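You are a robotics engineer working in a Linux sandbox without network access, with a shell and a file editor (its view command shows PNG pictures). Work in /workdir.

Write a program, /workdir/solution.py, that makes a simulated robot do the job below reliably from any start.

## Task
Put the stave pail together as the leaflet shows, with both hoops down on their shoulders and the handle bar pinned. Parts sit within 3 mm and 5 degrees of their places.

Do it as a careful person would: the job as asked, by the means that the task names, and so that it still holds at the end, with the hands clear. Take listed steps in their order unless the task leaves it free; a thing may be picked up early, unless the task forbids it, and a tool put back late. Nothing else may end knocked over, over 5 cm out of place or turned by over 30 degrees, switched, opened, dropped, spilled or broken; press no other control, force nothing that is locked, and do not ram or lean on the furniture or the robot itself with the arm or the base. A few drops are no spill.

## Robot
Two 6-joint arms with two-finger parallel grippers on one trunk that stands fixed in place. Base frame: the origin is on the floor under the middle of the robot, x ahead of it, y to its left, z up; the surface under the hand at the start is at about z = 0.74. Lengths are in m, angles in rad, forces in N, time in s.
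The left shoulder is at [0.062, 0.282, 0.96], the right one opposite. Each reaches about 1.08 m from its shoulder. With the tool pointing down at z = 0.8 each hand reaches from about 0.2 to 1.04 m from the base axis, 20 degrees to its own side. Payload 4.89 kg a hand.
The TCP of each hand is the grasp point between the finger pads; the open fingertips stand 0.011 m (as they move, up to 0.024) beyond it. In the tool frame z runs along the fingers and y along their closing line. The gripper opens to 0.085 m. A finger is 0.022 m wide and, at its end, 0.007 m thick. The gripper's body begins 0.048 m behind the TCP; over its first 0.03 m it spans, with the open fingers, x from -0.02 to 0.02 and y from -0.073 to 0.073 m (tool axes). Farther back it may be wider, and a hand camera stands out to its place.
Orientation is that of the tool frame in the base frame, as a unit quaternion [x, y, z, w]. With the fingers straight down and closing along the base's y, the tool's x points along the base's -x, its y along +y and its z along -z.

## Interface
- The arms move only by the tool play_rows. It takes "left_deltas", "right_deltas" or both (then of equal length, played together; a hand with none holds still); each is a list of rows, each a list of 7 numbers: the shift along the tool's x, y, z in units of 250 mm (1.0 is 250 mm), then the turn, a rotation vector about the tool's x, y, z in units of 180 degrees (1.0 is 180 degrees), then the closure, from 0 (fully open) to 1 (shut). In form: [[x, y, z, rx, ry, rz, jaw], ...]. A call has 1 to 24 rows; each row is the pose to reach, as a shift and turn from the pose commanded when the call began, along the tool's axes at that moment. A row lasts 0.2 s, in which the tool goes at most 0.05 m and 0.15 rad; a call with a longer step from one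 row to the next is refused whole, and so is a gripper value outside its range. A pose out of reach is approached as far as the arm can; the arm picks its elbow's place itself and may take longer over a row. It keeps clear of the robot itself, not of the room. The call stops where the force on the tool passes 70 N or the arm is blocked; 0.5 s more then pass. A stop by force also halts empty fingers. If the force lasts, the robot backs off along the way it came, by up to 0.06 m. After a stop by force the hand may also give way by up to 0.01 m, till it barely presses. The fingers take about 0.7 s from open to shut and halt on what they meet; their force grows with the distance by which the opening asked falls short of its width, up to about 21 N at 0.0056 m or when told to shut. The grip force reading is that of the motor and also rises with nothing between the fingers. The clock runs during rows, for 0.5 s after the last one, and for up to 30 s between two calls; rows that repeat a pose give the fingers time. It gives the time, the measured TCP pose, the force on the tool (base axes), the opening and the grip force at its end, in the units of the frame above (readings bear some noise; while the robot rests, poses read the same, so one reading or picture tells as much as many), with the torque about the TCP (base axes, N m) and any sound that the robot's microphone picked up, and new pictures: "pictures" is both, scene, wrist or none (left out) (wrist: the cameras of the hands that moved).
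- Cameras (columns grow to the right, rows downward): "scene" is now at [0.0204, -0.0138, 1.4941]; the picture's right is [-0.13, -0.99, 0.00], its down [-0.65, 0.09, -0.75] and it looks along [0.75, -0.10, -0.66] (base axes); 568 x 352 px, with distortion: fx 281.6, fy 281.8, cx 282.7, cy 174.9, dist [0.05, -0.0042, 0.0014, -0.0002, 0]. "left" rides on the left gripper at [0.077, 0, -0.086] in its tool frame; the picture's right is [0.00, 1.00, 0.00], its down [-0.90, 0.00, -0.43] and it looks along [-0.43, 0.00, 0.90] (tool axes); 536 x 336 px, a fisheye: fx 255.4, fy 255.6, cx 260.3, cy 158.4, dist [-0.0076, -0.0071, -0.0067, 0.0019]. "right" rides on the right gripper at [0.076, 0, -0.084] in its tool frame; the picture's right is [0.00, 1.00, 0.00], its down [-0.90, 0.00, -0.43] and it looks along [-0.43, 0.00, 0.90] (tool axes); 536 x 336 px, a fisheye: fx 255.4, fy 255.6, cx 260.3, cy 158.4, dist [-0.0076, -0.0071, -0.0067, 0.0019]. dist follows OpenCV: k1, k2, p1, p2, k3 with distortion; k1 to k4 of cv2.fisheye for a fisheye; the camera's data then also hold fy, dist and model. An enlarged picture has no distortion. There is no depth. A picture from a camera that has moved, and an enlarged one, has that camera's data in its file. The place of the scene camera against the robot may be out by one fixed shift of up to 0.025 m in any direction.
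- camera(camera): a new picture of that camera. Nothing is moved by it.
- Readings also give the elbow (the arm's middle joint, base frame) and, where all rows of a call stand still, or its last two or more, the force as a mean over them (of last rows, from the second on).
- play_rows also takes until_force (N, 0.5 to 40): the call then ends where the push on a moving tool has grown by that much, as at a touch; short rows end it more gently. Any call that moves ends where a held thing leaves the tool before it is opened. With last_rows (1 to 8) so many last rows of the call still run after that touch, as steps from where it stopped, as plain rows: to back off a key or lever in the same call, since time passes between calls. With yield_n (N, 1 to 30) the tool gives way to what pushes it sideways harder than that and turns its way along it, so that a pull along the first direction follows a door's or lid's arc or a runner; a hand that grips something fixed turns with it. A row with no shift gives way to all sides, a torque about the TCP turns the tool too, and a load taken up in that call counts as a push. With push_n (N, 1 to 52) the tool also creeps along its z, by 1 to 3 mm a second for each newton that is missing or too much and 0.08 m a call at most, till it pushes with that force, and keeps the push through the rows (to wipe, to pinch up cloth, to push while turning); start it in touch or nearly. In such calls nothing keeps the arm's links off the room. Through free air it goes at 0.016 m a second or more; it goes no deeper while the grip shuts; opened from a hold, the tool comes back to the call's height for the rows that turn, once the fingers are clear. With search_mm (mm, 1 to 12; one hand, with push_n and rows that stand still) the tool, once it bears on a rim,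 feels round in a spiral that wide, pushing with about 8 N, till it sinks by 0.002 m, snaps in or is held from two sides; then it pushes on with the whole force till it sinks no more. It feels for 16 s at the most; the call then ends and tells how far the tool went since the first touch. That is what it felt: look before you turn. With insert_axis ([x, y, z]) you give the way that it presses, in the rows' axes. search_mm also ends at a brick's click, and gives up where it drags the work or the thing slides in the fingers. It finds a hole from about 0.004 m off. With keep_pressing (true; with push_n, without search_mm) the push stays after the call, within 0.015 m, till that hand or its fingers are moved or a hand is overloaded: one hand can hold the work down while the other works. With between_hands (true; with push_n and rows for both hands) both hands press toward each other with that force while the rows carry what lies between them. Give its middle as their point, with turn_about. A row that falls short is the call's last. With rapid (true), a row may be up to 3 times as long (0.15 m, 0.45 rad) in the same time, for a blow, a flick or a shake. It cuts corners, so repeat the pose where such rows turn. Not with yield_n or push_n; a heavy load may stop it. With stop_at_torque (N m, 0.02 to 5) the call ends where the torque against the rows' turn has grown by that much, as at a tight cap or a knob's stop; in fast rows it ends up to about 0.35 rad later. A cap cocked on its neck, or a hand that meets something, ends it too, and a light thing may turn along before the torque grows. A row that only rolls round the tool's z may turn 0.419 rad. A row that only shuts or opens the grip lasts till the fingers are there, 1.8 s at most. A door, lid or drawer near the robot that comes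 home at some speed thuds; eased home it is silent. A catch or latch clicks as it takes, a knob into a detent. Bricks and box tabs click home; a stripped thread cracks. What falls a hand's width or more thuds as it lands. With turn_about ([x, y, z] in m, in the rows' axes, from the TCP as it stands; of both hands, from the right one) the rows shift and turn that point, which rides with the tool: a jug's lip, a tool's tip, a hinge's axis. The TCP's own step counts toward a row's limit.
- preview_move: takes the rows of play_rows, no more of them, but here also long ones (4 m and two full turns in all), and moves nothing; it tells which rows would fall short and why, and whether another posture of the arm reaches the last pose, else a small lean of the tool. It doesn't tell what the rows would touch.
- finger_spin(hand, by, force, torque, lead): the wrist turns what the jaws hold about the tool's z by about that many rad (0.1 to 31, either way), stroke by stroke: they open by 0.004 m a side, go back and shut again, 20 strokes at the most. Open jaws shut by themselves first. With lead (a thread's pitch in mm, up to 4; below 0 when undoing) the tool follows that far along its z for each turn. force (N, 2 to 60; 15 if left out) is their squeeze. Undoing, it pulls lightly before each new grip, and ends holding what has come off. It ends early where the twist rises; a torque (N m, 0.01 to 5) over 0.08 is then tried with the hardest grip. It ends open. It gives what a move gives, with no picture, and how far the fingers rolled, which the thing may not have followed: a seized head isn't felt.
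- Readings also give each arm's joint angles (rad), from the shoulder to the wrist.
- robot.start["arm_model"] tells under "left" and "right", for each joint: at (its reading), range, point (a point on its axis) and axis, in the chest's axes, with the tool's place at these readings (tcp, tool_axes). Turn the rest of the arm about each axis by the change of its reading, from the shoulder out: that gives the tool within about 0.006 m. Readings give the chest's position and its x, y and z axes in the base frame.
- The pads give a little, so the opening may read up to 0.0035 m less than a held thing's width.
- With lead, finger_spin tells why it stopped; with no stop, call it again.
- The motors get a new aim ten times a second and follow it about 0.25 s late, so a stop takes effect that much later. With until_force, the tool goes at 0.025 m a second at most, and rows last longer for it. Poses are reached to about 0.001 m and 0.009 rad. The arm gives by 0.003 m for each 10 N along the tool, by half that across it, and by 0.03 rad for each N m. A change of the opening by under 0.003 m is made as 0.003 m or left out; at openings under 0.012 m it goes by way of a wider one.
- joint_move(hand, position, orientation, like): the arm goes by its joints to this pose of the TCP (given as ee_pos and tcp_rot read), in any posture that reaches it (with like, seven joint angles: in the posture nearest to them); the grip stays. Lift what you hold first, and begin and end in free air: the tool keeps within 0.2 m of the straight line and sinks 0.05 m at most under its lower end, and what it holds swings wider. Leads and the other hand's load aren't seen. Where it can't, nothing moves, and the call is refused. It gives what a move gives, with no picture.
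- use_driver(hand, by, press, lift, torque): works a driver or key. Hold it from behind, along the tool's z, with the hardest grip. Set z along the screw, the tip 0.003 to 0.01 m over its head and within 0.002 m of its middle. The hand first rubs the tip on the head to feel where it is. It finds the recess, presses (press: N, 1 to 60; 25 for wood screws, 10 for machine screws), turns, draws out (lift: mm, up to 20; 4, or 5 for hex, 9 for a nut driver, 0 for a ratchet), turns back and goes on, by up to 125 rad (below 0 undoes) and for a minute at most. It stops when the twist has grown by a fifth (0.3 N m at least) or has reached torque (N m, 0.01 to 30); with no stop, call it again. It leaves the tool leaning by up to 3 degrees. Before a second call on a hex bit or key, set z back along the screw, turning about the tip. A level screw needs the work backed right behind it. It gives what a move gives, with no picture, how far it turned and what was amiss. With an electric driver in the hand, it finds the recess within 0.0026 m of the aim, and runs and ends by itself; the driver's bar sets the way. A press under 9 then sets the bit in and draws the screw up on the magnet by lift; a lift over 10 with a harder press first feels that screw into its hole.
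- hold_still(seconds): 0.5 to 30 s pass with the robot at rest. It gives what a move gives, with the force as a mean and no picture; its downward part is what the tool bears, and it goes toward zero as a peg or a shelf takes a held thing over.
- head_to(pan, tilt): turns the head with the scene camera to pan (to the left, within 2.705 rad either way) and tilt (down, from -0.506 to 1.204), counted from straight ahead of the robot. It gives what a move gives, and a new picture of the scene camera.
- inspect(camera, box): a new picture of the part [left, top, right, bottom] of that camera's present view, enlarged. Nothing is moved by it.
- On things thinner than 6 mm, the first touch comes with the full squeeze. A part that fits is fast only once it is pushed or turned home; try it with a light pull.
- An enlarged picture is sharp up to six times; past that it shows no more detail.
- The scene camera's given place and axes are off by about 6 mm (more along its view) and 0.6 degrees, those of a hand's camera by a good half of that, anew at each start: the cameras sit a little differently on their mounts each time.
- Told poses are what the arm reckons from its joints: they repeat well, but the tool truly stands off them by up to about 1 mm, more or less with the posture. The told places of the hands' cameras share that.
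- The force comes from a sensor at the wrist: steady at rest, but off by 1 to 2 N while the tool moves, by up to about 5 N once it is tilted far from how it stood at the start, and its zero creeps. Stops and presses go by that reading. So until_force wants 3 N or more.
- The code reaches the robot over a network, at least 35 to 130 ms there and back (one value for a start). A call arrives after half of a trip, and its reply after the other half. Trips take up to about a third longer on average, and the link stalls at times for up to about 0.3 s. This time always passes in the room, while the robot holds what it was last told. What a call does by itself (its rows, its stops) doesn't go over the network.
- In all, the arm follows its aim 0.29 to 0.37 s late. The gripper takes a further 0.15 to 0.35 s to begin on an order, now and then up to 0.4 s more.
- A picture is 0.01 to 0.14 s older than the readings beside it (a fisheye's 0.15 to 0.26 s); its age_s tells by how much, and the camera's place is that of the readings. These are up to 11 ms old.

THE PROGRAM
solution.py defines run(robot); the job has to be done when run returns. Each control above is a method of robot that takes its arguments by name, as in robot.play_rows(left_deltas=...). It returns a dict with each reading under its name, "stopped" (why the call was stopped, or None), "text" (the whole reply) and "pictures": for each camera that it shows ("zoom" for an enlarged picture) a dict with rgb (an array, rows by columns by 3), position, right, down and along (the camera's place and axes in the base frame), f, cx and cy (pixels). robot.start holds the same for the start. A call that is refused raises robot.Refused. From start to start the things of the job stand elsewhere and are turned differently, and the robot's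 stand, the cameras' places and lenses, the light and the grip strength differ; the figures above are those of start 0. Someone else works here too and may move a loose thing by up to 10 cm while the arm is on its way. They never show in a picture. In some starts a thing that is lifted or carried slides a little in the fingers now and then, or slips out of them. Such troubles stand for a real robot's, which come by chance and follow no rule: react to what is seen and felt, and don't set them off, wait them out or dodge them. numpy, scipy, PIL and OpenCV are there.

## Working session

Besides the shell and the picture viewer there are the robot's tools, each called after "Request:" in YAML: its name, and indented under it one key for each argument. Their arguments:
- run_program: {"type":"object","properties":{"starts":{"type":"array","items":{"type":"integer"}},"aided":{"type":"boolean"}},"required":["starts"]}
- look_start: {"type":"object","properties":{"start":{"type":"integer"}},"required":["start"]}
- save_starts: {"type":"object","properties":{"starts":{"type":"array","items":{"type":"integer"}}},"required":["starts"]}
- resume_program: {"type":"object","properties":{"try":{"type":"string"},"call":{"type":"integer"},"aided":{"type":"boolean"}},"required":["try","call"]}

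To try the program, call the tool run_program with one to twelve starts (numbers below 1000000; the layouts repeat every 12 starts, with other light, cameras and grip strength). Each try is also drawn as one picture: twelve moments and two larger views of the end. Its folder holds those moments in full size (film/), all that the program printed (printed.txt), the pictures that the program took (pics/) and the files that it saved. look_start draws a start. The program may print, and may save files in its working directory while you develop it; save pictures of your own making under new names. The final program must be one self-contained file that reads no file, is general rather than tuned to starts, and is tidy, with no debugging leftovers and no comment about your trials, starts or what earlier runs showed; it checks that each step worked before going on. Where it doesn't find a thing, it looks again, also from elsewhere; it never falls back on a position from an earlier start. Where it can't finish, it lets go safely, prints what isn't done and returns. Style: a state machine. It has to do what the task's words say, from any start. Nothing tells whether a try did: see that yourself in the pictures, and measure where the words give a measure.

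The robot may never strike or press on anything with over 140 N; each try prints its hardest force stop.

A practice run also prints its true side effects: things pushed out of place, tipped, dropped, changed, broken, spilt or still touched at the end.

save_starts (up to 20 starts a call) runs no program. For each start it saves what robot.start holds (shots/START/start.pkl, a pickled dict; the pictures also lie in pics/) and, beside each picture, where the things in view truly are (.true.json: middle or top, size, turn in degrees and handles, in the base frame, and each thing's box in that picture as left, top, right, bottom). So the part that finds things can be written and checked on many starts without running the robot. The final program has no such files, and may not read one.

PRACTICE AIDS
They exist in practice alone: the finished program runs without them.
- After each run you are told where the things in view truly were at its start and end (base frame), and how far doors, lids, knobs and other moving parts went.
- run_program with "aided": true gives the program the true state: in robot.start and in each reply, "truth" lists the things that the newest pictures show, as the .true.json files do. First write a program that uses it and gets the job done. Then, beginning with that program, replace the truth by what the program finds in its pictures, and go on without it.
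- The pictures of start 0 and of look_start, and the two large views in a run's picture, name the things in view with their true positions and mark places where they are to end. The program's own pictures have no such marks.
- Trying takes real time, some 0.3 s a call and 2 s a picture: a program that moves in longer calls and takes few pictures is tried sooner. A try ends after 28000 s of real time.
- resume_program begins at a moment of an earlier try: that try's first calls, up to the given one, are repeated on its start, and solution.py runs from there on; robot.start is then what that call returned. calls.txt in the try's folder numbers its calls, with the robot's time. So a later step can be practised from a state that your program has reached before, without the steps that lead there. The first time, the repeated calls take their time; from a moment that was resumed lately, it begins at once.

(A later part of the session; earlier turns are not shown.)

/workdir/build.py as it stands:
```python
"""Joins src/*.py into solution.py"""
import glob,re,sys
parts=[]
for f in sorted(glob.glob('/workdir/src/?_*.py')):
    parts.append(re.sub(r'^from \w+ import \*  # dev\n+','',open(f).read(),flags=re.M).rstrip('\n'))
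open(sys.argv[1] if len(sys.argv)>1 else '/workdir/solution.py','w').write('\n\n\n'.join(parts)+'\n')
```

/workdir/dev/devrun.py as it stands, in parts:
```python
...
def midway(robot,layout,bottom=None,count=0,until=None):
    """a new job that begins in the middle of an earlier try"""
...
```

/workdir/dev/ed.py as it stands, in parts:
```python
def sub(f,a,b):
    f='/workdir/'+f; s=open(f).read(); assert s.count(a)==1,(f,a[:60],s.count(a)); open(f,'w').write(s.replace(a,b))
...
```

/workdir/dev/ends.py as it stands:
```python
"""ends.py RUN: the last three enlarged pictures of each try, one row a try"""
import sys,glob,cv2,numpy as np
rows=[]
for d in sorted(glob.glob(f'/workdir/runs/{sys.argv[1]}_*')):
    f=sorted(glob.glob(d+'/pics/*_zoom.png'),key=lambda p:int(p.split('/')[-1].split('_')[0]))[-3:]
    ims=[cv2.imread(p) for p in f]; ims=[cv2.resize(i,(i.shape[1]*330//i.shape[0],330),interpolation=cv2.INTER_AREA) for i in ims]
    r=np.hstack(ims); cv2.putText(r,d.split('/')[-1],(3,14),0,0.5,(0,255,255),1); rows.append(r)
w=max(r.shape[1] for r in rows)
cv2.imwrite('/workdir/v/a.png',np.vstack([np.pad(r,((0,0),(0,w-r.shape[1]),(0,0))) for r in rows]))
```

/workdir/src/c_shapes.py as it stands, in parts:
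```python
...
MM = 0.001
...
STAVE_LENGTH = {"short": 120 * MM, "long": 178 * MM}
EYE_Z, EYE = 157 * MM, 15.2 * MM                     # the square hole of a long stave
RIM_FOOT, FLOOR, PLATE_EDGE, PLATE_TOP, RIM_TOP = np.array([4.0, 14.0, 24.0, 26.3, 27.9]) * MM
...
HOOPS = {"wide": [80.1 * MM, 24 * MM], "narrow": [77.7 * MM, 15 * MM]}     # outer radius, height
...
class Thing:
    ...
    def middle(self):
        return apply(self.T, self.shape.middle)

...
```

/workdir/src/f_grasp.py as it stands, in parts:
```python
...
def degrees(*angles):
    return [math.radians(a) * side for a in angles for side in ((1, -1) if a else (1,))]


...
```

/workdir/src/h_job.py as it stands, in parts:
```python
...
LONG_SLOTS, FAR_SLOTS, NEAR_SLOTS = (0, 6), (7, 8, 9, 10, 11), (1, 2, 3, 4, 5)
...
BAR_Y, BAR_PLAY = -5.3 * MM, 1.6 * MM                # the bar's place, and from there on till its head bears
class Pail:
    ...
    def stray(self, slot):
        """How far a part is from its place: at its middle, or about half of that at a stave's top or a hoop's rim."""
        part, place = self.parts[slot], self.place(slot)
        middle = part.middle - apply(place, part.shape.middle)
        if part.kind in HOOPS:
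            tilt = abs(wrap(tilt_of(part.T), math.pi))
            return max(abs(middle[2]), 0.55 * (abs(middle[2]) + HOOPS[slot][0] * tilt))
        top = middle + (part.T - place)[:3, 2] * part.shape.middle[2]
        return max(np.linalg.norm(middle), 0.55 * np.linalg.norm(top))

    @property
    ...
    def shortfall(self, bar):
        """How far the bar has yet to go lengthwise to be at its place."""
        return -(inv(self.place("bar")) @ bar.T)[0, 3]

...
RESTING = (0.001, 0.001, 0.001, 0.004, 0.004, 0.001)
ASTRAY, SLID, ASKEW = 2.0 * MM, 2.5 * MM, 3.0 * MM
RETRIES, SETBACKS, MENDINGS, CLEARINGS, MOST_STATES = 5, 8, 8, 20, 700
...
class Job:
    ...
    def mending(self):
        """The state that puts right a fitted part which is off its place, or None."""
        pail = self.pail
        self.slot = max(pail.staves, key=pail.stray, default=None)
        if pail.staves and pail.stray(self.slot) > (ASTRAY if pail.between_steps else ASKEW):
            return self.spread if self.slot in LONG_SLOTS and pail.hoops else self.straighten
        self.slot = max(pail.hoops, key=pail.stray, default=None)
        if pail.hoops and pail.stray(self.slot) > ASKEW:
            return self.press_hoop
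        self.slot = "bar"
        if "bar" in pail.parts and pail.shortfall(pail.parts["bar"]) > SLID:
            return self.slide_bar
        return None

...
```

View /workdir/v/a.png

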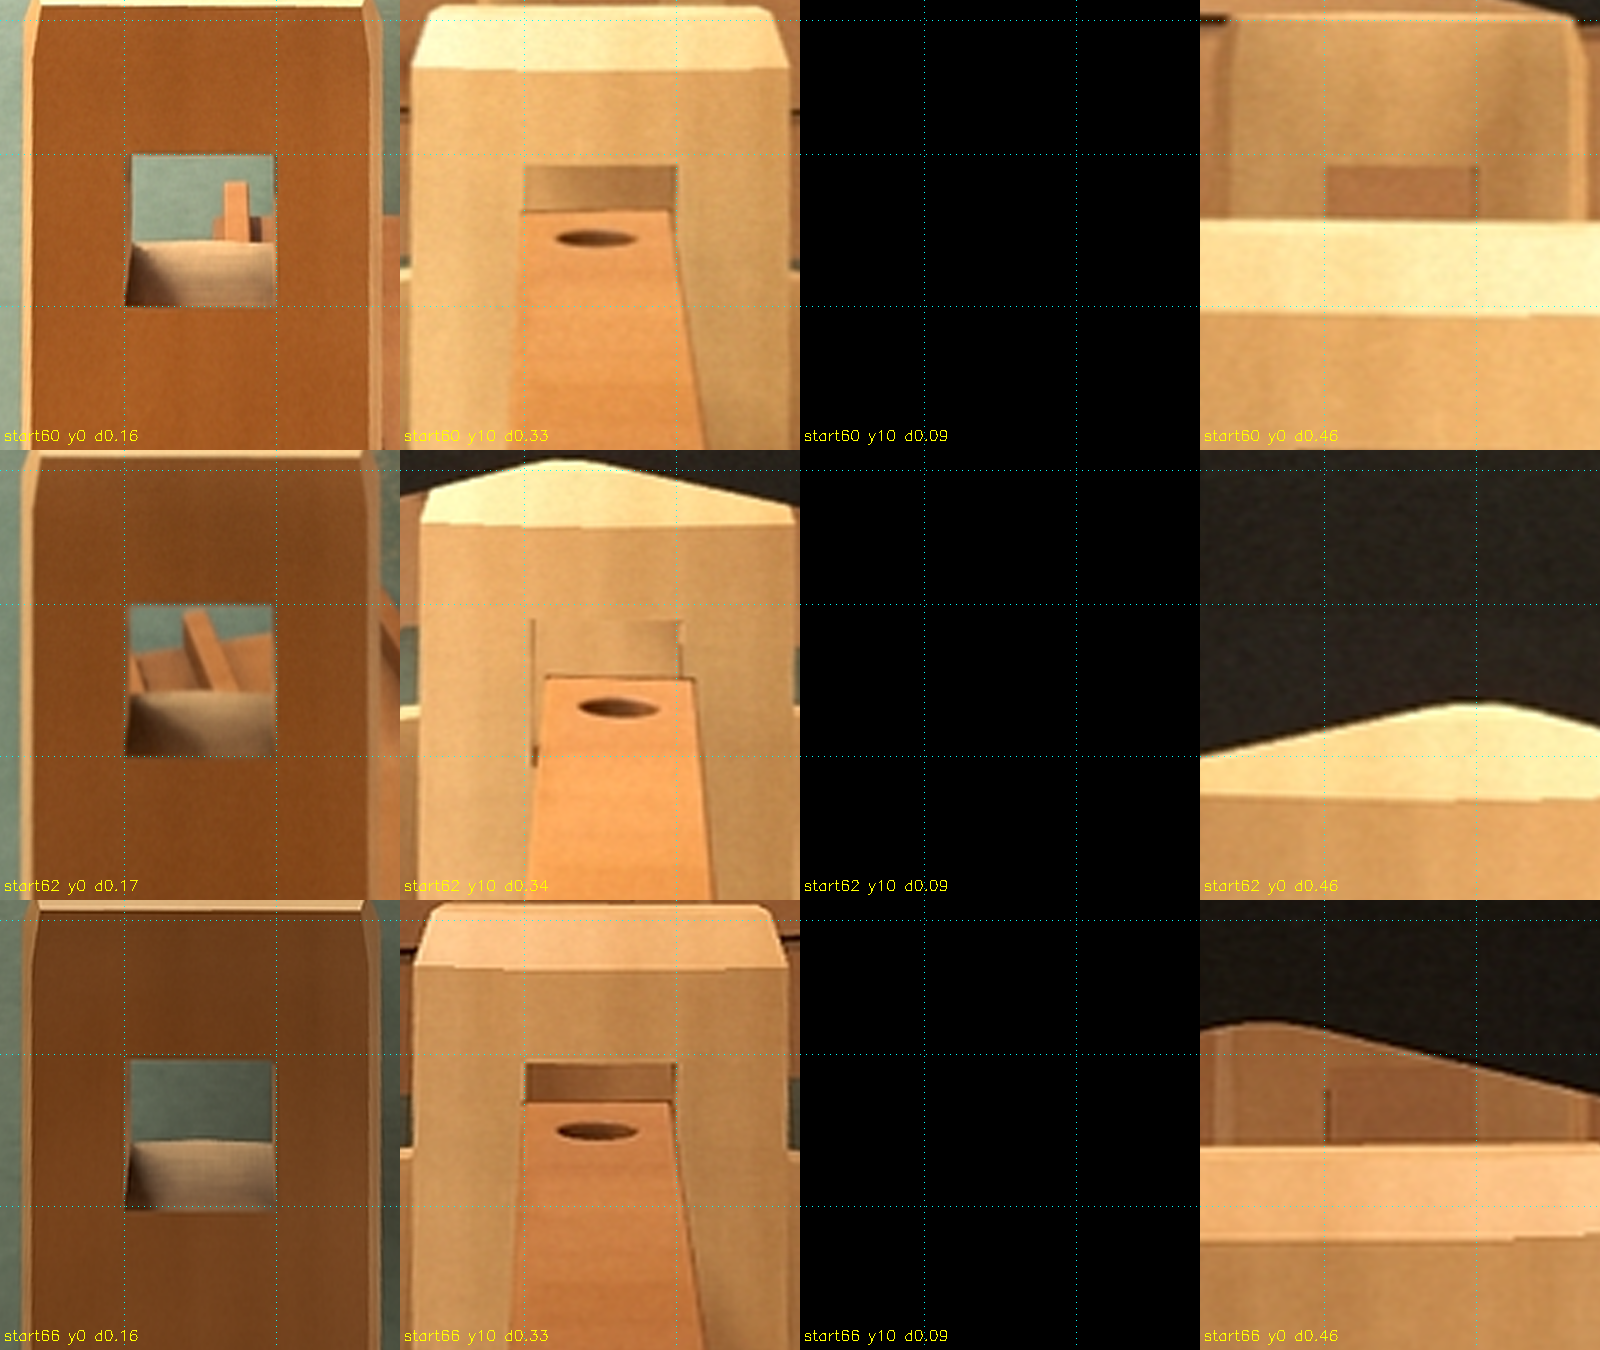

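```bash
cd /workdir && rm -rf src_bak8 && cp -r src src_bak8 && cat dev/ed.py && python - <<'E'
import sys; sys.path.insert(0,'dev')
from ed import *
sub(C,"EYE_Z, EYE = 157 * MM","EYE_Z, EYE = 156 * MM")
sub(H,'''            return max(abs(middle[2]), 0.55 * (abs(middle[2]) + HOOPS[slot][0] * tilt))
''','''            return max(abs(middle[2]), 0.55 * (abs(middle[2]) + HOOPS[slot][0] * tilt))
        if part.kind == "bar":
            return np.linalg.norm(middle[:2])
''')
sub(H,'''        self.slot = "bar"
        if "bar" in pail.parts and pail.shortfall(pail.parts["bar"]) > SLID:
            return self.slide_bar
''','''        self.slot = LONG_SLOTS[0]
        if "bar" in pail.parts and pail.stray("bar") > SLID:
            return self.slide_bar if pail.shortfall(pail.parts["bar"]) > BAR_PLAY else self.spread
''')
sub(H,"ASTRAY, SLID, ASKEW = 2.0 * MM, 2.5 * MM, 3.0 * MM","ASTRAY, SLID, ASKEW = 2.0 * MM, 2.3 * MM, 3.0 * MM")
E
grep -n "def brace_grasps" -A16 src/f_grasp.py; ls shots | tr '\n' ' '; ls dev/found2.pkl
cat > solution.py <<'E'
import sys
sys.path.insert(0,'/workdir/dev')
from devrun import *
def run(robot): midway(robot,2,(0.681,0.100,-11),14)
E
```

```text
def sub(f,a,b):
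    f='/workdir/'+f; s=open(f).read(); assert s.count(a)==1,(f,a[:60],s.count(a)); open(f,'w').write(s.replace(a,b))
def between(f,a,b,new):
    f='/workdir/'+f; s=open(f).read(); i=s.index(a); j=s.index(b,i) if b else len(s); open(f,'w').write(s[:i]+new+s[j:])
A,B,C,D,E,F,G,H=['src/'+n+'.py' for n in 'a_geom b_camera c_shapes d_fit e_motion f_grasp g_find h_job'.split()]
77:def brace_grasps():
78-    """Across the top of a long stave in the pail, clear of the bar and of a hand on the bar's head."""
79-    grasps = []
80-    for lean in degrees(20, 30, 45):
81-        along, across = np.array([[0, math.sin(lean), -math.cos(lean)], [0, math.cos(lean), math.sin(lean)]])
82-        corner = STAVE_LENGTH["long"] * EZ + np.array([0, 11, -18] if lean > 0 else [0, 18, -24]) * MM
83-        grasps += both_ways(corner - 11 * MM * across, along, EX, 38 * MM, 0.0)
84-    return grasps
85-
86-
87-PINCH = {"wide": 11 * MM, "narrow": 9 * MM}
88-
89-
90-def rim_grasps(radius, height, depth, faces):
91-    grasps = []
92-    for out in map(heading, np.arange(24) * math.pi / 12):
93-        for face in faces:
0 1 10 11 2 3 4 5 6 7 8 88 9 90 dev/found2.pkl
```

```bash
cd /workdir && sed -i 's/,14)/,15)/' solution.py && cat solution.py
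```

```text
import sys
sys.path.insert(0,'/workdir/dev')
from devrun import *
def run(robot): midway(robot,2,(0.681,0.100,-11),15)
```

Request:
resume_program:
  try: "057_start98"
  call: 733
  aided: true

```text
start 98: the program ran to its end; ended at 1253 s after 135 calls; force stops 0; side effects: none; picture: runs/058_start98/film.png
truly, at the start (base frame, m): pail bottom middle [0.681, 0.1, 0.754], turned 79.0 degrees; short stave middle [0.88, -0.048, 0.8], turned 72.0 degrees; short stave middle [0.668, -0.038, 0.8], turned 42.0 degrees; short stave middle [0.781, -0.312, 0.8], turned -37.0 degrees; long stave middle [0.77, -0.092, 0.838], turned -171.0 degrees; short stave middle [0.618, -0.125, 0.8], turned 30.0 degrees; short stave middle [0.591, -0.051, 0.8], turned 25.0 degrees; short stave middle [0.834, 0.007, 0.8], turned 7.0 degrees; short stave middle [0.845, 0.095, 0.8], turned -36.0 degrees; short stave middle [0.882, 0.305, 0.8], turned 38.0 degrees; long stave middle [0.891, 0.396, 0.746], turned -23.0 degrees; short stave middle [0.873, 0.458, 0.8], turned -50.0 degrees; short stave middle [0.82, 0.294, 0.809], turned -85.0 degrees; wide hoop middle [0.58, 0.383, 0.752], turned -59.0 degrees; narrow hoop middle [0.588, -0.267, 0.747], turned 167.0 degrees; handle bar middle [0.531, 0.15, 0.747], turned -89.0 degrees
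truly, at the end (base frame, m): pail bottom middle [0.681, 0.1, 0.754], turned 79.0 degrees; short stave middle [0.611, 0.115, 0.814], turned -101.0 degrees; short stave middle [0.628, 0.148, 0.814], turned -132.0 degrees; short stave middle [0.613, 0.078, 0.814], turned -71.0 degrees; long stave middle [0.696, 0.17, 0.843], turned 169.0 degrees; short stave middle [0.752, 0.086, 0.814], turned 79.0 degrees; short stave middle [0.75, 0.123, 0.814], turned 109.0 degrees; short stave middle [0.736, 0.053, 0.814], turned 48.0 degrees; short stave middle [0.634, 0.047, 0.814], turned -41.0 degrees; short stave middle [0.705, 0.033, 0.814], turned 19.0 degrees; long stave middle [0.668, 0.03, 0.843], turned -11.0 degrees; short stave middle [0.658, 0.169, 0.814], turned -162.0 degrees; short stave middle [0.729, 0.154, 0.814], turned 139.0 degrees; wide hoop middle [0.682, 0.101, 0.808], turned -131.0 degrees; narrow hoop middle [0.681, 0.1, 0.849], turned -131.0 degrees; handle bar middle [0.681, 0.094, 0.909], turned -101.0 degrees
The pail is together.
```

```bash
cd /workdir && cut -c1-330 runs/058_start98/log.txt; python dev/ends.py 058
```

```text
True
[4] t=1039 cpu=1 survey 
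   found {'bottom': [0.79], 'wide': [0.58], 'narrow': [0.59], 'short': [0.66, 0.36, 0.33, 0.51, 0.36, 0.59, 0.68, 0.65, 0.46, 0.51], 'long': [0.24, 0.64], 'bar': [0.59], 'pin': [0.71], 'rack': [0.67, 0.77], 'block': [0.61], 'leaflet': [0.15]} 1840 [0, 6, 7, 8, 9, 10, 11, 1, 2, 3, 4, 5, 'wide', 'narrow', 'bar'] [ 9.6 10.9 12.3 -0
   OFF [('bar', [0.681, 0.092, 0.909], 0, 3)]
[69] t=1165 cpu=44 clear_site 
[69] t=1165 cpu=44 inspect 
   adj 72 3 views bottom [ 1.3  0.4 -0.  -0.   0.  -4.7] s=0.74 v=175
   adj 72 3 views long [-0.1 -0.  -0.1 -2.4  1.2  2.9] s=0.64 v=162 | long [-0.1 -0.1 -0.1  2.4 -1.1 -0. ] s=0.60 v=193 | short [-0.1 -0.1  0.   2.2 -2.2 -2.5] s=0.40 v=64
   stray {0: 1.6, 6: 0.5, 7: 0.5, 8: 0.4, 9: 1.0, 10: 0.9, 11: 0.8, 1: 0.9, 2: 0.4, 3: 0.5, 4: 0.8, 5: 1.4, 'wide': 0.3, 'narrow': 0.8, 'bar': 2.9} min score (0.4, 64, '7') {'wide': 0.66, 'narrow': 0.71, 'bar': 0.84}
   truth [('pail', [0.681, 0.1, 0.754], 0), ('long', [0.695, 0.169, 0.843], 1), ('long', [0.668, 0.03, 0.843], 0), ('wide', [0.682, 0.101, 0.808], 0), ('narr', [0.681, 0.1, 0.85], 0), ('hand', [0.681, 0.092, 0.909], 0)]
[72] t=1165 cpu=46 spread 
   adj 77 3 views bottom [-1.2 -0.6 -0.  -0.  -0.  -1.1] s=0.79 v=122
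   adj 77 3 views long [ 0.2 -0.1 -0.1 -0.8 -1.3  5.3] s=0.54 v=112 | long [ 0.  -0.1  0.   0.1  0.9 -0. ] s=0.58 v=142 | short [ 0.  -0.   0.   1.1  0.  -0.7] s=0.39 v=38
   adj 84 3 views bottom [ 0.4  0.4 -0.   0.  -0.   2.4] s=0.75 v=127
   adj 84 3 views long [-0.   0.  -0.   1.6  0.2  2.1] s=0.73 v=46 | long [ 0.1 -0.1  0.1 -0.9 -1.4  0.1] s=0.68 v=156 | short [-0.3 -0.   0.   0.7 -1.1  0.6] s=0.61 v=85
[93] t=1202 cpu=50 inspect 
   adj 96 3 views bottom [-0.2  0.6 -0.  -0.   0.   1.8] s=0.69 v=154
   adj 96 3 views long [ 0.   0.1 -0.  -1.2  0.3  0.8] s=0.80 v=99 | long [-0.2 -0.1  0.1  0.1  0.7 -1.2] s=0.66 v=197 | short [-0.1  0.  -0.   1.3 -0.6  0.7] s=0.62 v=86
   stray {0: 0.7, 6: 0.6, 7: 1.0, 8: 0.7, 9: 0.5, 10: 0.5, 11: 0.9, 1: 0.6, 2: 0.5, 3: 0.3, 4: 1.2, 5: 0.9, 'wide': 0.9, 'narrow': 0.2, 'bar': 2.1} min score (0.33, 32, '10') {'wide': 0.66, 'narrow': 0.6, 'bar': 0.76}
   truth [('pail', [0.681, 0.1, 0.754], 0), ('long', [0.696, 0.17, 0.843], 0), ('long', [0.668, 0.029, 0.843], 0), ('wide', [0.682, 0.101, 0.808], 0), ('narr', [0.681, 0.1, 0.85], 0), ('hand', [0.681, 0.093, 0.909], 0)]
[96] t=1202 cpu=52 choose 
[96] t=1202 cpu=52 pick right pin [ 0.555 -0.13   0.747] final=True cost=0.9 along=[-0.91 -0.   -0.42] closing=[-0. -1. -0.] z=50 open=34 park=False
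   adj 102 3 views pin [-0.1 -0.7  0.  -0.   0.  -2.2] s=0.93 v=208
   closed 105 14.0 [ 1.4 -1.6 -0.6]
   adj 109 3 views pin [-0.1 -0.  -0.5  2.3  5.8 -2.7] s=0.84 v=134
[109] t=1223 cpu=53 carry 
   adj 114 3 views bottom [-0.  -0.8 -0.  -0.   0.  -2.4] s=0.76 v=126
   adj 114 3 views pin [-0.9 -0.2 -0.1  2.  -3.8  3.6] s=0.84 v=107 | bottom [ 0.6  0.5 -0.  -0.   0.   0. ] s=0.81 v=126 | bar [ 0.5  0.7 -0.   0.  -0.   1.7] s=0.84 v=293
[115] t=1232 cpu=54 set_pin slot pin
   adj 119 3 views bottom [-0.9 -0.5 -0.  -0.   0.  -0.7] s=0.77 v=126
   adj 119 3 views pin [-1.  -0.2 -0.2  5.1  3.3 -2.3] s=0.86 v=108 | bottom [ 0.7  0.6 -0.  -0.   0.  -0.7] s=0.81 v=126 | bar [ 0.8  0.6 -0.   0.  -0.   2. ] s=0.81 v=261
   adj 124 3 views bottom [-0.5 -0.5 -0.  -0.   0.  -0.8] s=0.75 v=126
   adj 124 3 views pin [-1.1 -0.1  0.1  2.5 -4.4  0.6] s=0.69 v=35 | bottom [ 0.7  0.6 -0.  -0.   0.   0.4] s=0.80 v=126 | bar [ 0.7  0.6  0.   0.  -0.  -7.5] s=0.79 v=196
   down True [    0.8    -0.4    -0.4   -10.6    -0.5 -1839.1]
[126] t=1242 cpu=55 inspect 
   adj 133 5 views bottom [-0.   0.2 -0.  -0.   0.   2.2] s=0.84 v=224
   adj 133 5 views long [ 0.   0.1 -0.  -1.  -0.2  1.9] s=0.80 v=248 | long [-0.2 -0.1 -0.   0.6 -0.1  2.4] s=0.77 v=321 | short [-0.2 -0.   0.1 -3.7 -0.1 -3.3] s=0.49 v=79
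   stray {0: 0.5, 6: 0.3, 7: 0.7, 8: 0.5, 9: 0.5, 10: 0.4, 11: 0.7, 1: 0.3, 2: 0.6, 3: 0.7, 4: 1.3, 5: 1.1, 'wide': 0.2, 'narrow': 0.6, 'bar': 1.3, 'pin': 1.0} min score (0.37, 72, '11') {'wide': 0.72, 'narrow': 0.75, 'bar': 0.87, 'pin': 0.9}
   truth [('pail', [0.681, 0.1, 0.754], 0), ('long', [0.696, 0.17, 0.843], 0), ('long', [0.668, 0.03, 0.843], 0), ('wide', [0.682, 0.101, 0.808], 0), ('narr', [0.681, 0.1, 0.849], 0), ('hand', [0.681, 0.094, 0.909], 0)]
[133] t=1248 cpu=58 choose 
[133] t=1248 cpu=58 finish 
END 1252.6
```

```bash
cd /workdir && python build.py && awk 'length>120' solution.py; cp solution.py dev/built_059.py; python -c "import solution" && diff dev/built_057.py solution.py
```

```text
279c279
< EYE_Z, EYE = 157 * MM, 15.2 * MM                     # the square hole of a long stave
---
> EYE_Z, EYE = 156 * MM, 15.2 * MM                     # the square hole of a long stave
2282a2283,2284
>         if part.kind == "bar":
>             return np.linalg.norm(middle[:2])
2341c2343
< ASTRAY, SLID, ASKEW = 2.0 * MM, 2.5 * MM, 3.0 * MM
---
> ASTRAY, SLID, ASKEW = 2.0 * MM, 2.3 * MM, 3.0 * MM
2631,2633c2633,2635
<         self.slot = "bar"
<         if "bar" in pail.parts and pail.shortfall(pail.parts["bar"]) > SLID:
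<             return self.slide_bar
---
>         self.slot = LONG_SLOTS[0]
>         if "bar" in pail.parts and pail.stray("bar") > SLID:
>             return self.slide_bar if pail.shortfall(pail.parts["bar"]) > BAR_PLAY else self.spread
```

Request:
run_program:
  starts: [100,101,102,103,104,105]

```text
start 100: the program ran to its end; ended at 1055 s after 681 calls; force stops 0; side effects: none; picture: runs/059_start100/film.png
truly, at the start (base frame, m): pail bottom middle [0.752, -0.015, 0.754], turned -99.0 degrees; short stave middle [0.886, 0.071, 0.8], turned 12.0 degrees; short stave middle [0.898, -0.009, 0.8], turned -165.0 degrees; short stave middle [0.923, -0.306, 0.8], turned -24.0 degrees; long stave middle [0.738, -0.265, 0.755], turned 177.0 degrees; short stave middle [0.901, -0.156, 0.8], turned 131.0 degrees; short stave middle [0.795, -0.42, 0.8], turned -52.0 degrees; short stave middle [0.66, 0.108, 0.8], turned 4.0 degrees; short stave middle [0.918, -0.105, 0.8], turned 1.0 degrees; short stave middle [0.752, 0.321, 0.8], turned -87.0 degrees; long stave middle [0.804, 0.348, 0.75], turned 15.0 degrees; short stave middle [0.82, 0.175, 0.809], turned 173.0 degrees; short stave middle [0.979, 0.252, 0.8], turned -46.0 degrees; wide hoop middle [0.613, 0.263, 0.752], turned -49.0 degrees; narrow hoop middle [0.641, -0.29, 0.747], turned -90.0 degrees; handle bar middle [0.573, -0.003, 0.747], turned -73.0 degrees
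truly, at the end (base frame, m): pail bottom middle [0.752, -0.015, 0.754], turned -99.0 degrees; short stave middle [0.697, 0.03, 0.814], turned -129.0 degrees; short stave middle [0.726, 0.051, 0.814], turned -159.0 degrees; short stave middle [0.778, -0.083, 0.814], turned 20.0 degrees; long stave middle [0.763, 0.056, 0.843], turned 171.0 degrees; short stave middle [0.824, -0.026, 0.814], turned 81.0 degrees; short stave middle [0.819, 0.012, 0.814], turned 111.0 degrees; short stave middle [0.808, -0.062, 0.814], turned 51.0 degrees; short stave middle [0.682, -0.004, 0.814], turned -99.0 degrees; short stave middle [0.685, -0.041, 0.814], turned -70.0 degrees; long stave middle [0.74, -0.086, 0.843], turned -8.0 degrees; short stave middle [0.797, 0.041, 0.814], turned 141.0 degrees; short stave middle [0.707, -0.071, 0.814], turned -40.0 degrees; wide hoop middle [0.753, -0.016, 0.808], turned -105.0 degrees; narrow hoop middle [0.753, -0.016, 0.849], turned -40.0 degrees; handle bar middle [0.75, -0.021, 0.909], turned -99.0 degrees
Once more: the short stave has shifted in the hand
The pail is together.

start 101: the program ran to its end; ended at 881 s after 615 calls; force stops 0; side effects: none; picture: runs/059_start101/film.png
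truly, at the start (base frame, m): pail bottom middle [0.707, 0.025, 0.754], turned -5.0 degrees; short stave middle [0.741, -0.097, 0.8], turned 3.0 degrees; short stave middle [0.602, -0.382, 0.8], turned 178.0 degrees; short stave middle [0.837, -0.163, 0.8], turned -108.0 degrees; long stave middle [0.58, -0.095, 0.747], turned 55.0 degrees; short stave middle [0.722, -0.154, 0.809], turned 115.0 degrees; short stave middle [0.848, -0.256, 0.8], turned -167.0 degrees; short stave middle [0.563, -0.017, 0.8], turned -124.0 degrees; short stave middle [0.803, 0.201, 0.8], turned -26.0 degrees; short stave middle [0.917, 0.31, 0.8], turned -141.0 degrees; long stave middle [0.582, 0.274, 0.748], turned 153.0 degrees; short stave middle [0.805, 0.28, 0.8], turned 162.0 degrees; short stave middle [0.623, 0.444, 0.8], turned 77.0 degrees; wide hoop middle [0.477, 0.329, 0.752], turned -81.0 degrees; narrow hoop middle [0.512, -0.233, 0.747], turned -86.0 degrees; handle bar middle [0.485, 0.06, 0.747], turned -90.0 degrees
truly, at the end (base frame, m): pail bottom middle [0.707, 0.025, 0.754], turned -5.0 degrees; short stave middle [0.739, -0.039, 0.814], turned 25.0 degrees; short stave middle [0.677, 0.09, 0.814], turned -155.0 degrees; short stave middle [0.642, -0.005, 0.814], turned -65.0 degrees; long stave middle [0.702, -0.047, 0.843], turned -4.0 degrees; short stave middle [0.772, 0.056, 0.814], turned 116.0 degrees; short stave middle [0.648, 0.067, 0.814], turned -125.0 degrees; short stave middle [0.667, -0.035, 0.814], turned -34.0 degrees; short stave middle [0.779, 0.019, 0.814], turned 86.0 degrees; short stave middle [0.635, 0.032, 0.814], turned -95.0 degrees; long stave middle [0.713, 0.096, 0.843], turned 175.0 degrees; short stave middle [0.748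, 0.084, 0.814], turned 145.0 degrees; short stave middle [0.767, -0.015, 0.814], turned 56.0 degrees; wide hoop middle [0.706, 0.024, 0.808], turned -144.0 degrees; narrow hoop middle [0.707, 0.025, 0.849], turned -89.0 degrees; handle bar middle [0.707, 0.018, 0.909], turned -94.0 degrees
Once more: the short stave has shifted in the hand
Once more: the short stave has shifted in the hand
Once more: the short stave has shifted in the hand
pick: the pin is not where it should be
The pail is together.

start 102: the program ran to its end; ended at 1466 s after 942 calls; force stops 0; side effects: none; picture: runs/059_start102/film.png
truly, at the start (base frame, m): pail bottom middle [0.661, 0.043, 0.754], turned 12.0 degrees; short stave middle [0.708, -0.373, 0.8], turned -156.0 degrees; short stave middle [0.885, -0.063, 0.8], turned -127.0 degrees; short stave middle [0.824, -0.367, 0.8], turned 101.0 degrees; long stave middle [0.616, -0.343, 0.753], turned 175.0 degrees; short stave middle [0.761, -0.049, 0.759], turned 11.0 degrees; short stave middle [0.701, -0.091, 0.8], turned 5.0 degrees; short stave middle [0.857, 0.052, 0.8], turned -157.0 degrees; short stave middle [0.783, 0.056, 0.756], turned 174.0 degrees; short stave middle [0.877, 0.294, 0.8], turned 86.0 degrees; long stave middle [0.797, 0.141, 0.757], turned 105.0 degrees; short stave middle [0.819, 0.441, 0.8], turned 80.0 degrees; short stave middle [0.812, 0.032, 0.747], turned -11.0 degrees; wide hoop middle [0.586, 0.341, 0.752], turned 30.0 degrees; narrow hoop middle [0.571, -0.214, 0.747], turned -176.0 degrees; handle bar middle [0.51, 0.078, 0.747], turned 100.0 degrees
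truly, at the end (base frame, m): pail bottom middle [0.661, 0.043, 0.754], turned 12.0 degrees; short stave middle [0.683, 0.111, 0.814], turned 162.0 degrees; short stave middle [0.613, 0.096, 0.814], turned -139.0 degrees; short stave middle [0.729, 0.021, 0.814], turned 71.0 degrees; long stave middle [0.646, 0.114, 0.843], turned -168.0 degrees; short stave middle [0.593, 0.065, 0.814], turned -109.0 degrees; short stave middle [0.709, -0.01, 0.814], turned 41.0 degrees; short stave middle [0.714, 0.091, 0.814], turned 131.0 degrees; short stave middle [0.638, -0.025, 0.814], turned -19.0 degrees; short stave middle [0.731, 0.057, 0.814], turned 101.0 degrees; long stave middle [0.676, -0.028, 0.843], turned 12.0 degrees; short stave middle [0.608, -0.005, 0.814], turned -48.0 degrees; short stave middle [0.591, 0.028, 0.814], turned -78.0 degrees; wide hoop middle [0.662, 0.043, 0.808], turned -18.0 degrees; narrow hoop middle [0.661, 0.043, 0.85], turned 135.0 degrees; handle bar middle [0.662, 0.038, 0.909], turned -78.0 degrees
pick: the fingers did not close on the short stave
pick: stopped in row 5 (right hand): the held thing left the tool; the commanded pose is now the measured one
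carry: stopped in row 8 (left hand): the held thing left the tool; the commanded pose is now the measured one
Once more: the short stave has shifted in the hand
The pail is together.

start 103: the program ran to its end; ended at 1039 s after 680 calls; force stops 0; side effects: none; picture: runs/059_start103/film.png
truly, at the start (base frame, m): pail bottom middle [0.813, 0.014, 0.754], turned -41.0 degrees; short stave middle [0.812, -0.254, 0.809], turned 94.0 degrees; short stave middle [0.978, -0.249, 0.8], turned 76.0 degrees; short stave middle [1.045, -0.251, 0.8], turned -103.0 degrees; long stave middle [0.873, -0.411, 0.746], turned 113.0 degrees; short stave middle [0.649, -0.113, 0.8], turned 58.0 degrees; short stave middle [0.822, -0.371, 0.8], turned 43.0 degrees; short stave middle [0.99, 0.3, 0.8], turned 10.0 degrees; short stave middle [0.91, 0.195, 0.8], turned 50.0 degrees; short stave middle [0.794, 0.19, 0.809], turned -32.0 degrees; long stave middle [0.872, 0.268, 0.756], turned 178.0 degrees; short stave middle [0.803, 0.304, 0.809], turned 154.0 degrees; short stave middle [0.764, 0.44, 0.8], turned 2.0 degrees; wide hoop middle [0.599, 0.307, 0.752], turned 138.0 degrees; narrow hoop middle [0.65, -0.307, 0.747], turned 96.0 degrees; handle bar middle [0.569, 0.04, 0.747], turned 75.0 degrees
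truly, at the end (base frame, m): pail bottom middle [0.786, 0.015, 0.754], turned -40.0 degrees; short stave middle [0.76, 0.082, 0.814], turned -159.0 degrees; short stave middle [0.719, -0.01, 0.814], turned -70.0 degrees; short stave middle [0.715, 0.027, 0.814], turned -100.0 degrees; long stave middle [0.797, 0.087, 0.843], turned 170.0 degrees; short stave middle [0.81, -0.052, 0.814], turned 19.0 degrees; short stave middle [0.841, -0.031, 0.814], turned 48.0 degrees; short stave middle [0.74, -0.04, 0.814], turned -40.0 degrees; short stave middle [0.73, 0.061, 0.814], turned -129.0 degrees; short stave middle [0.853, 0.04, 0.814], turned 109.0 degrees; long stave middle [0.773, -0.055, 0.843], turned -11.0 degrees; short stave middle [0.831, 0.071, 0.814], turned 141.0 degrees; short stave middle [0.856, 0.002, 0.814], turned 78.0 degrees; wide hoop middle [0.787, 0.016, 0.808], turned 84.0 degrees; narrow hoop middle [0.787, 0.015, 0.849], turned 134.0 degrees; handle bar middle [0.785, 0.01, 0.909], turned -99.0 degrees
pick: the fingers did not close on the handle bar
The pail is together.

start 104: the program ran to its end; ended at 943 s after 640 calls; force stops 0; side effects: none; picture: runs/059_start104/film.png
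truly, at the start (base frame, m): pail bottom middle [0.674, 0.075, 0.754], turned -87.0 degrees; short stave middle [0.78, -0.002, 0.748], turned 5.0 degrees; short stave middle [0.85, 0.005, 0.8], turned -142.0 degrees; short stave middle [0.768, -0.117, 0.809], turned 27.0 degrees; long stave middle [0.89, -0.144, 0.829], turned 15.0 degrees; short stave middle [0.927, -0.23, 0.8], turned -105.0 degrees; short stave middle [0.652, -0.084, 0.8], turned -107.0 degrees; short stave middle [0.87, 0.18, 0.8], turned -74.0 degrees; short stave middle [0.814, 0.093, 0.8], turned -11.0 degrees; short stave middle [0.887, 0.309, 0.8], turned -83.0 degrees; long stave middle [0.775, 0.509, 0.746], turned 114.0 degrees; short stave middle [0.844, 0.463, 0.8], turned 49.0 degrees; short stave middle [0.636, 0.23, 0.8], turned 150.0 degrees; wide hoop middle [0.59, 0.41, 0.752], turned -145.0 degrees; narrow hoop middle [0.586, -0.306, 0.747], turned -30.0 degrees; handle bar middle [0.538, 0.171, 0.747], turned 84.0 degrees
truly, at the end (base frame, m): pail bottom middle [0.674, 0.075, 0.754], turned -87.0 degrees; short stave middle [0.615, 0.035, 0.814], turned -56.0 degrees; short stave middle [0.733, 0.116, 0.814], turned 124.0 degrees; short stave middle [0.602, 0.07, 0.814], turned -86.0 degrees; long stave middle [0.679, 0.003, 0.843], turned 4.0 degrees; short stave middle [0.609, 0.106, 0.814], turned -115.0 degrees; short stave middle [0.633, 0.135, 0.814], turned -145.0 degrees; short stave middle [0.642, 0.011, 0.814], turned -26.0 degrees; short stave middle [0.738, 0.044, 0.814], turned 64.0 degrees; short stave middle [0.745, 0.081, 0.814], turned 94.0 degrees; long stave middle [0.668, 0.148, 0.843], turned -176.0 degrees; short stave middle [0.714, 0.016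, 0.814], turned 33.0 degrees; short stave middle [0.704, 0.14, 0.814], turned 154.0 degrees; wide hoop middle [0.675, 0.076, 0.808], turned 130.0 degrees; narrow hoop middle [0.673, 0.075, 0.85], turned -58.0 degrees; handle bar middle [0.674, 0.07, 0.909], turned -85.0 degrees
carry: stopped in row 8 (right hand): the held thing left the tool; the commanded pose is now the measured one
Once more: the short stave has shifted in the hand
The pail is together.

start 105: the program ran to its end; ended at 772 s after 506 calls; force stops 0; side effects: none; picture: runs/059_start105/film.png
truly, at the start (base frame, m): pail bottom middle [0.76, 0.07, 0.754], turned -90.0 degrees; short stave middle [0.923, -0.296, 0.8], turned 152.0 degrees; short stave middle [0.889, -0.352, 0.8], turned -81.0 degrees; short stave middle [0.663, -0.088, 0.8], turned 12.0 degrees; long stave middle [0.913, -0.172, 0.757], turned -102.0 degrees; short stave middle [0.679, -0.153, 0.8], turned 136.0 degrees; short stave middle [0.921, 0.007, 0.8], turned 5.0 degrees; short stave middle [0.87, 0.374, 0.809], turned 60.0 degrees; short stave middle [0.972, 0.453, 0.8], turned 48.0 degrees; short stave middle [0.863, 0.191, 0.8], turned 34.0 degrees; long stave middle [0.97, 0.383, 0.754], turned -35.0 degrees; short stave middle [0.936, 0.081, 0.8], turned -94.0 degrees; short stave middle [0.911, 0.135, 0.8], turned 23.0 degrees; wide hoop middle [0.658, 0.413, 0.752], turned -160.0 degrees; narrow hoop middle [0.647, -0.294, 0.747], turned -84.0 degrees; handle bar middle [0.598, 0.12, 0.747], turned 88.0 degrees
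truly, at the end (base frame, m): pail bottom middle [0.76, 0.07, 0.754], turned -90.0 degrees; short stave middle [0.724, 0.132, 0.814], turned -150.0 degrees; short stave middle [0.698, 0.106, 0.814], turned -121.0 degrees; short stave middle [0.797, 0.008, 0.814], turned 30.0 degrees; long stave middle [0.76, 0.141, 0.843], turned -180.0 degrees; short stave middle [0.823, 0.106, 0.814], turned 120.0 degrees; short stave middle [0.698, 0.034, 0.814], turned -60.0 degrees; short stave middle [0.796, 0.132, 0.814], turned 151.0 degrees; short stave middle [0.724, 0.008, 0.814], turned -30.0 degrees; short stave middle [0.823, 0.035, 0.814], turned 60.0 degrees; long stave middle [0.761, -0.002, 0.843], turned 0.0 degrees; short stave middle [0.688, 0.07, 0.814], turned -90.0 degrees; short stave middle [0.832, 0.071, 0.814], turned 90.0 degrees; wide hoop middle [0.76, 0.069, 0.808], turned 141.0 degrees; narrow hoop middle [0.76, 0.071, 0.849], turned -113.0 degrees; handle bar middle [0.76, 0.063, 0.909], turned -90.0 degrees
The pail is together.
```

```bash
cd /workdir && cat > dev/judge.py <<'E'
"""judge.py: end truths (mm) -> worst offsets from the places"""
import sys,numpy as np
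for line in sys.stdin:
    if not line.strip(): continue
    name,b,st,lg,hp,bar=[p.strip() for p in line.split('|')]
    b=np.array(b.split(),float); f=lambda s:np.array([x.split() for x in s.split(',')],float)
    def off(P):
        out=[]
        for x,y in P:
            d=np.array([x,y])-b[:2]; a=np.degrees(np.arctan2(d[1],d[0])); k=round((a-b[2])/30); t=np.radians(b[2]+30*k)
            out.append((np.linalg.norm(d-72*np.array([np.cos(t),np.sin(t)])),k%12,t))
        return out
    s,l=off(f(st)),off(f(lg)); t=min(l,key=lambda o:np.sin(o[2]))[2]
    bo=np.linalg.norm(f(bar)[0]-b[:2]-5.3*np.array([np.cos(t),np.sin(t)]))
    print(name,'slots',len({o[1] for o in s+l}),'short %.1f long %.1f hoops %.1f bar %.1f'%(max(o[0] for o in s),max(o[0] for o in l),np.linalg.norm(f(hp)-b[:2],axis=1).max(),bo))
E
python dev/judge.py <<'E'
100|752 -15 -99|697 30,726 51,778 -83,824 -26,819 12,808 -62,682 -4,685 -41,797 41,707 -71|763 56,740 -86|753 -16,753 -16|750 -21
101|707 25 -5|739 -39,677 90,642 -5,772 56,648 67,667 -35,779 19,635 32,748 84,767 -15|702 -47,713 96|706 24,707 25|707 18
102|661 43 12|683 111,613 96,729 21,593 65,709 -10,714 91,638 -25,731 57,608 -5,591 28|646 114,676 -28|662 43,661 43|662 38
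103|786 15 -40|760 82,719 -10,715 27,810 -52,841 -31,740 -40,730 61,853 40,831 71,856 2|797 87,773 -55|787 16,787 15|785 10
104|674 75 -87|615 35,733 116,602 70,609 106,633 135,642 11,738 44,745 81,714 16,704 140|679 3,668 148|675 76,673 75|674 70
105|760 70 -90|724 132,698 106,797 8,823 106,698 34,796 132,724 8,823 35,688 70,832 71|760 141,761 -2|760 69,760 71|760 63
E
python dev/ends.py 059
```

```text
100 slots 12 short 1.7 long 0.7 hoops 1.4 bar 1.4
101 slots 12 short 2.0 long 1.3 hoops 1.4 bar 1.8
102 slots 12 short 1.1 long 0.6 hoops 1.0 bar 0.2
103 slots 12 short 1.5 long 1.9 hoops 1.4 bar 0.2
104 slots 12 short 2.8 long 2.5 hoops 1.4 bar 0.4
105 slots 12 short 1.2 long 1.0 hoops 1.0 bar 1.7
```

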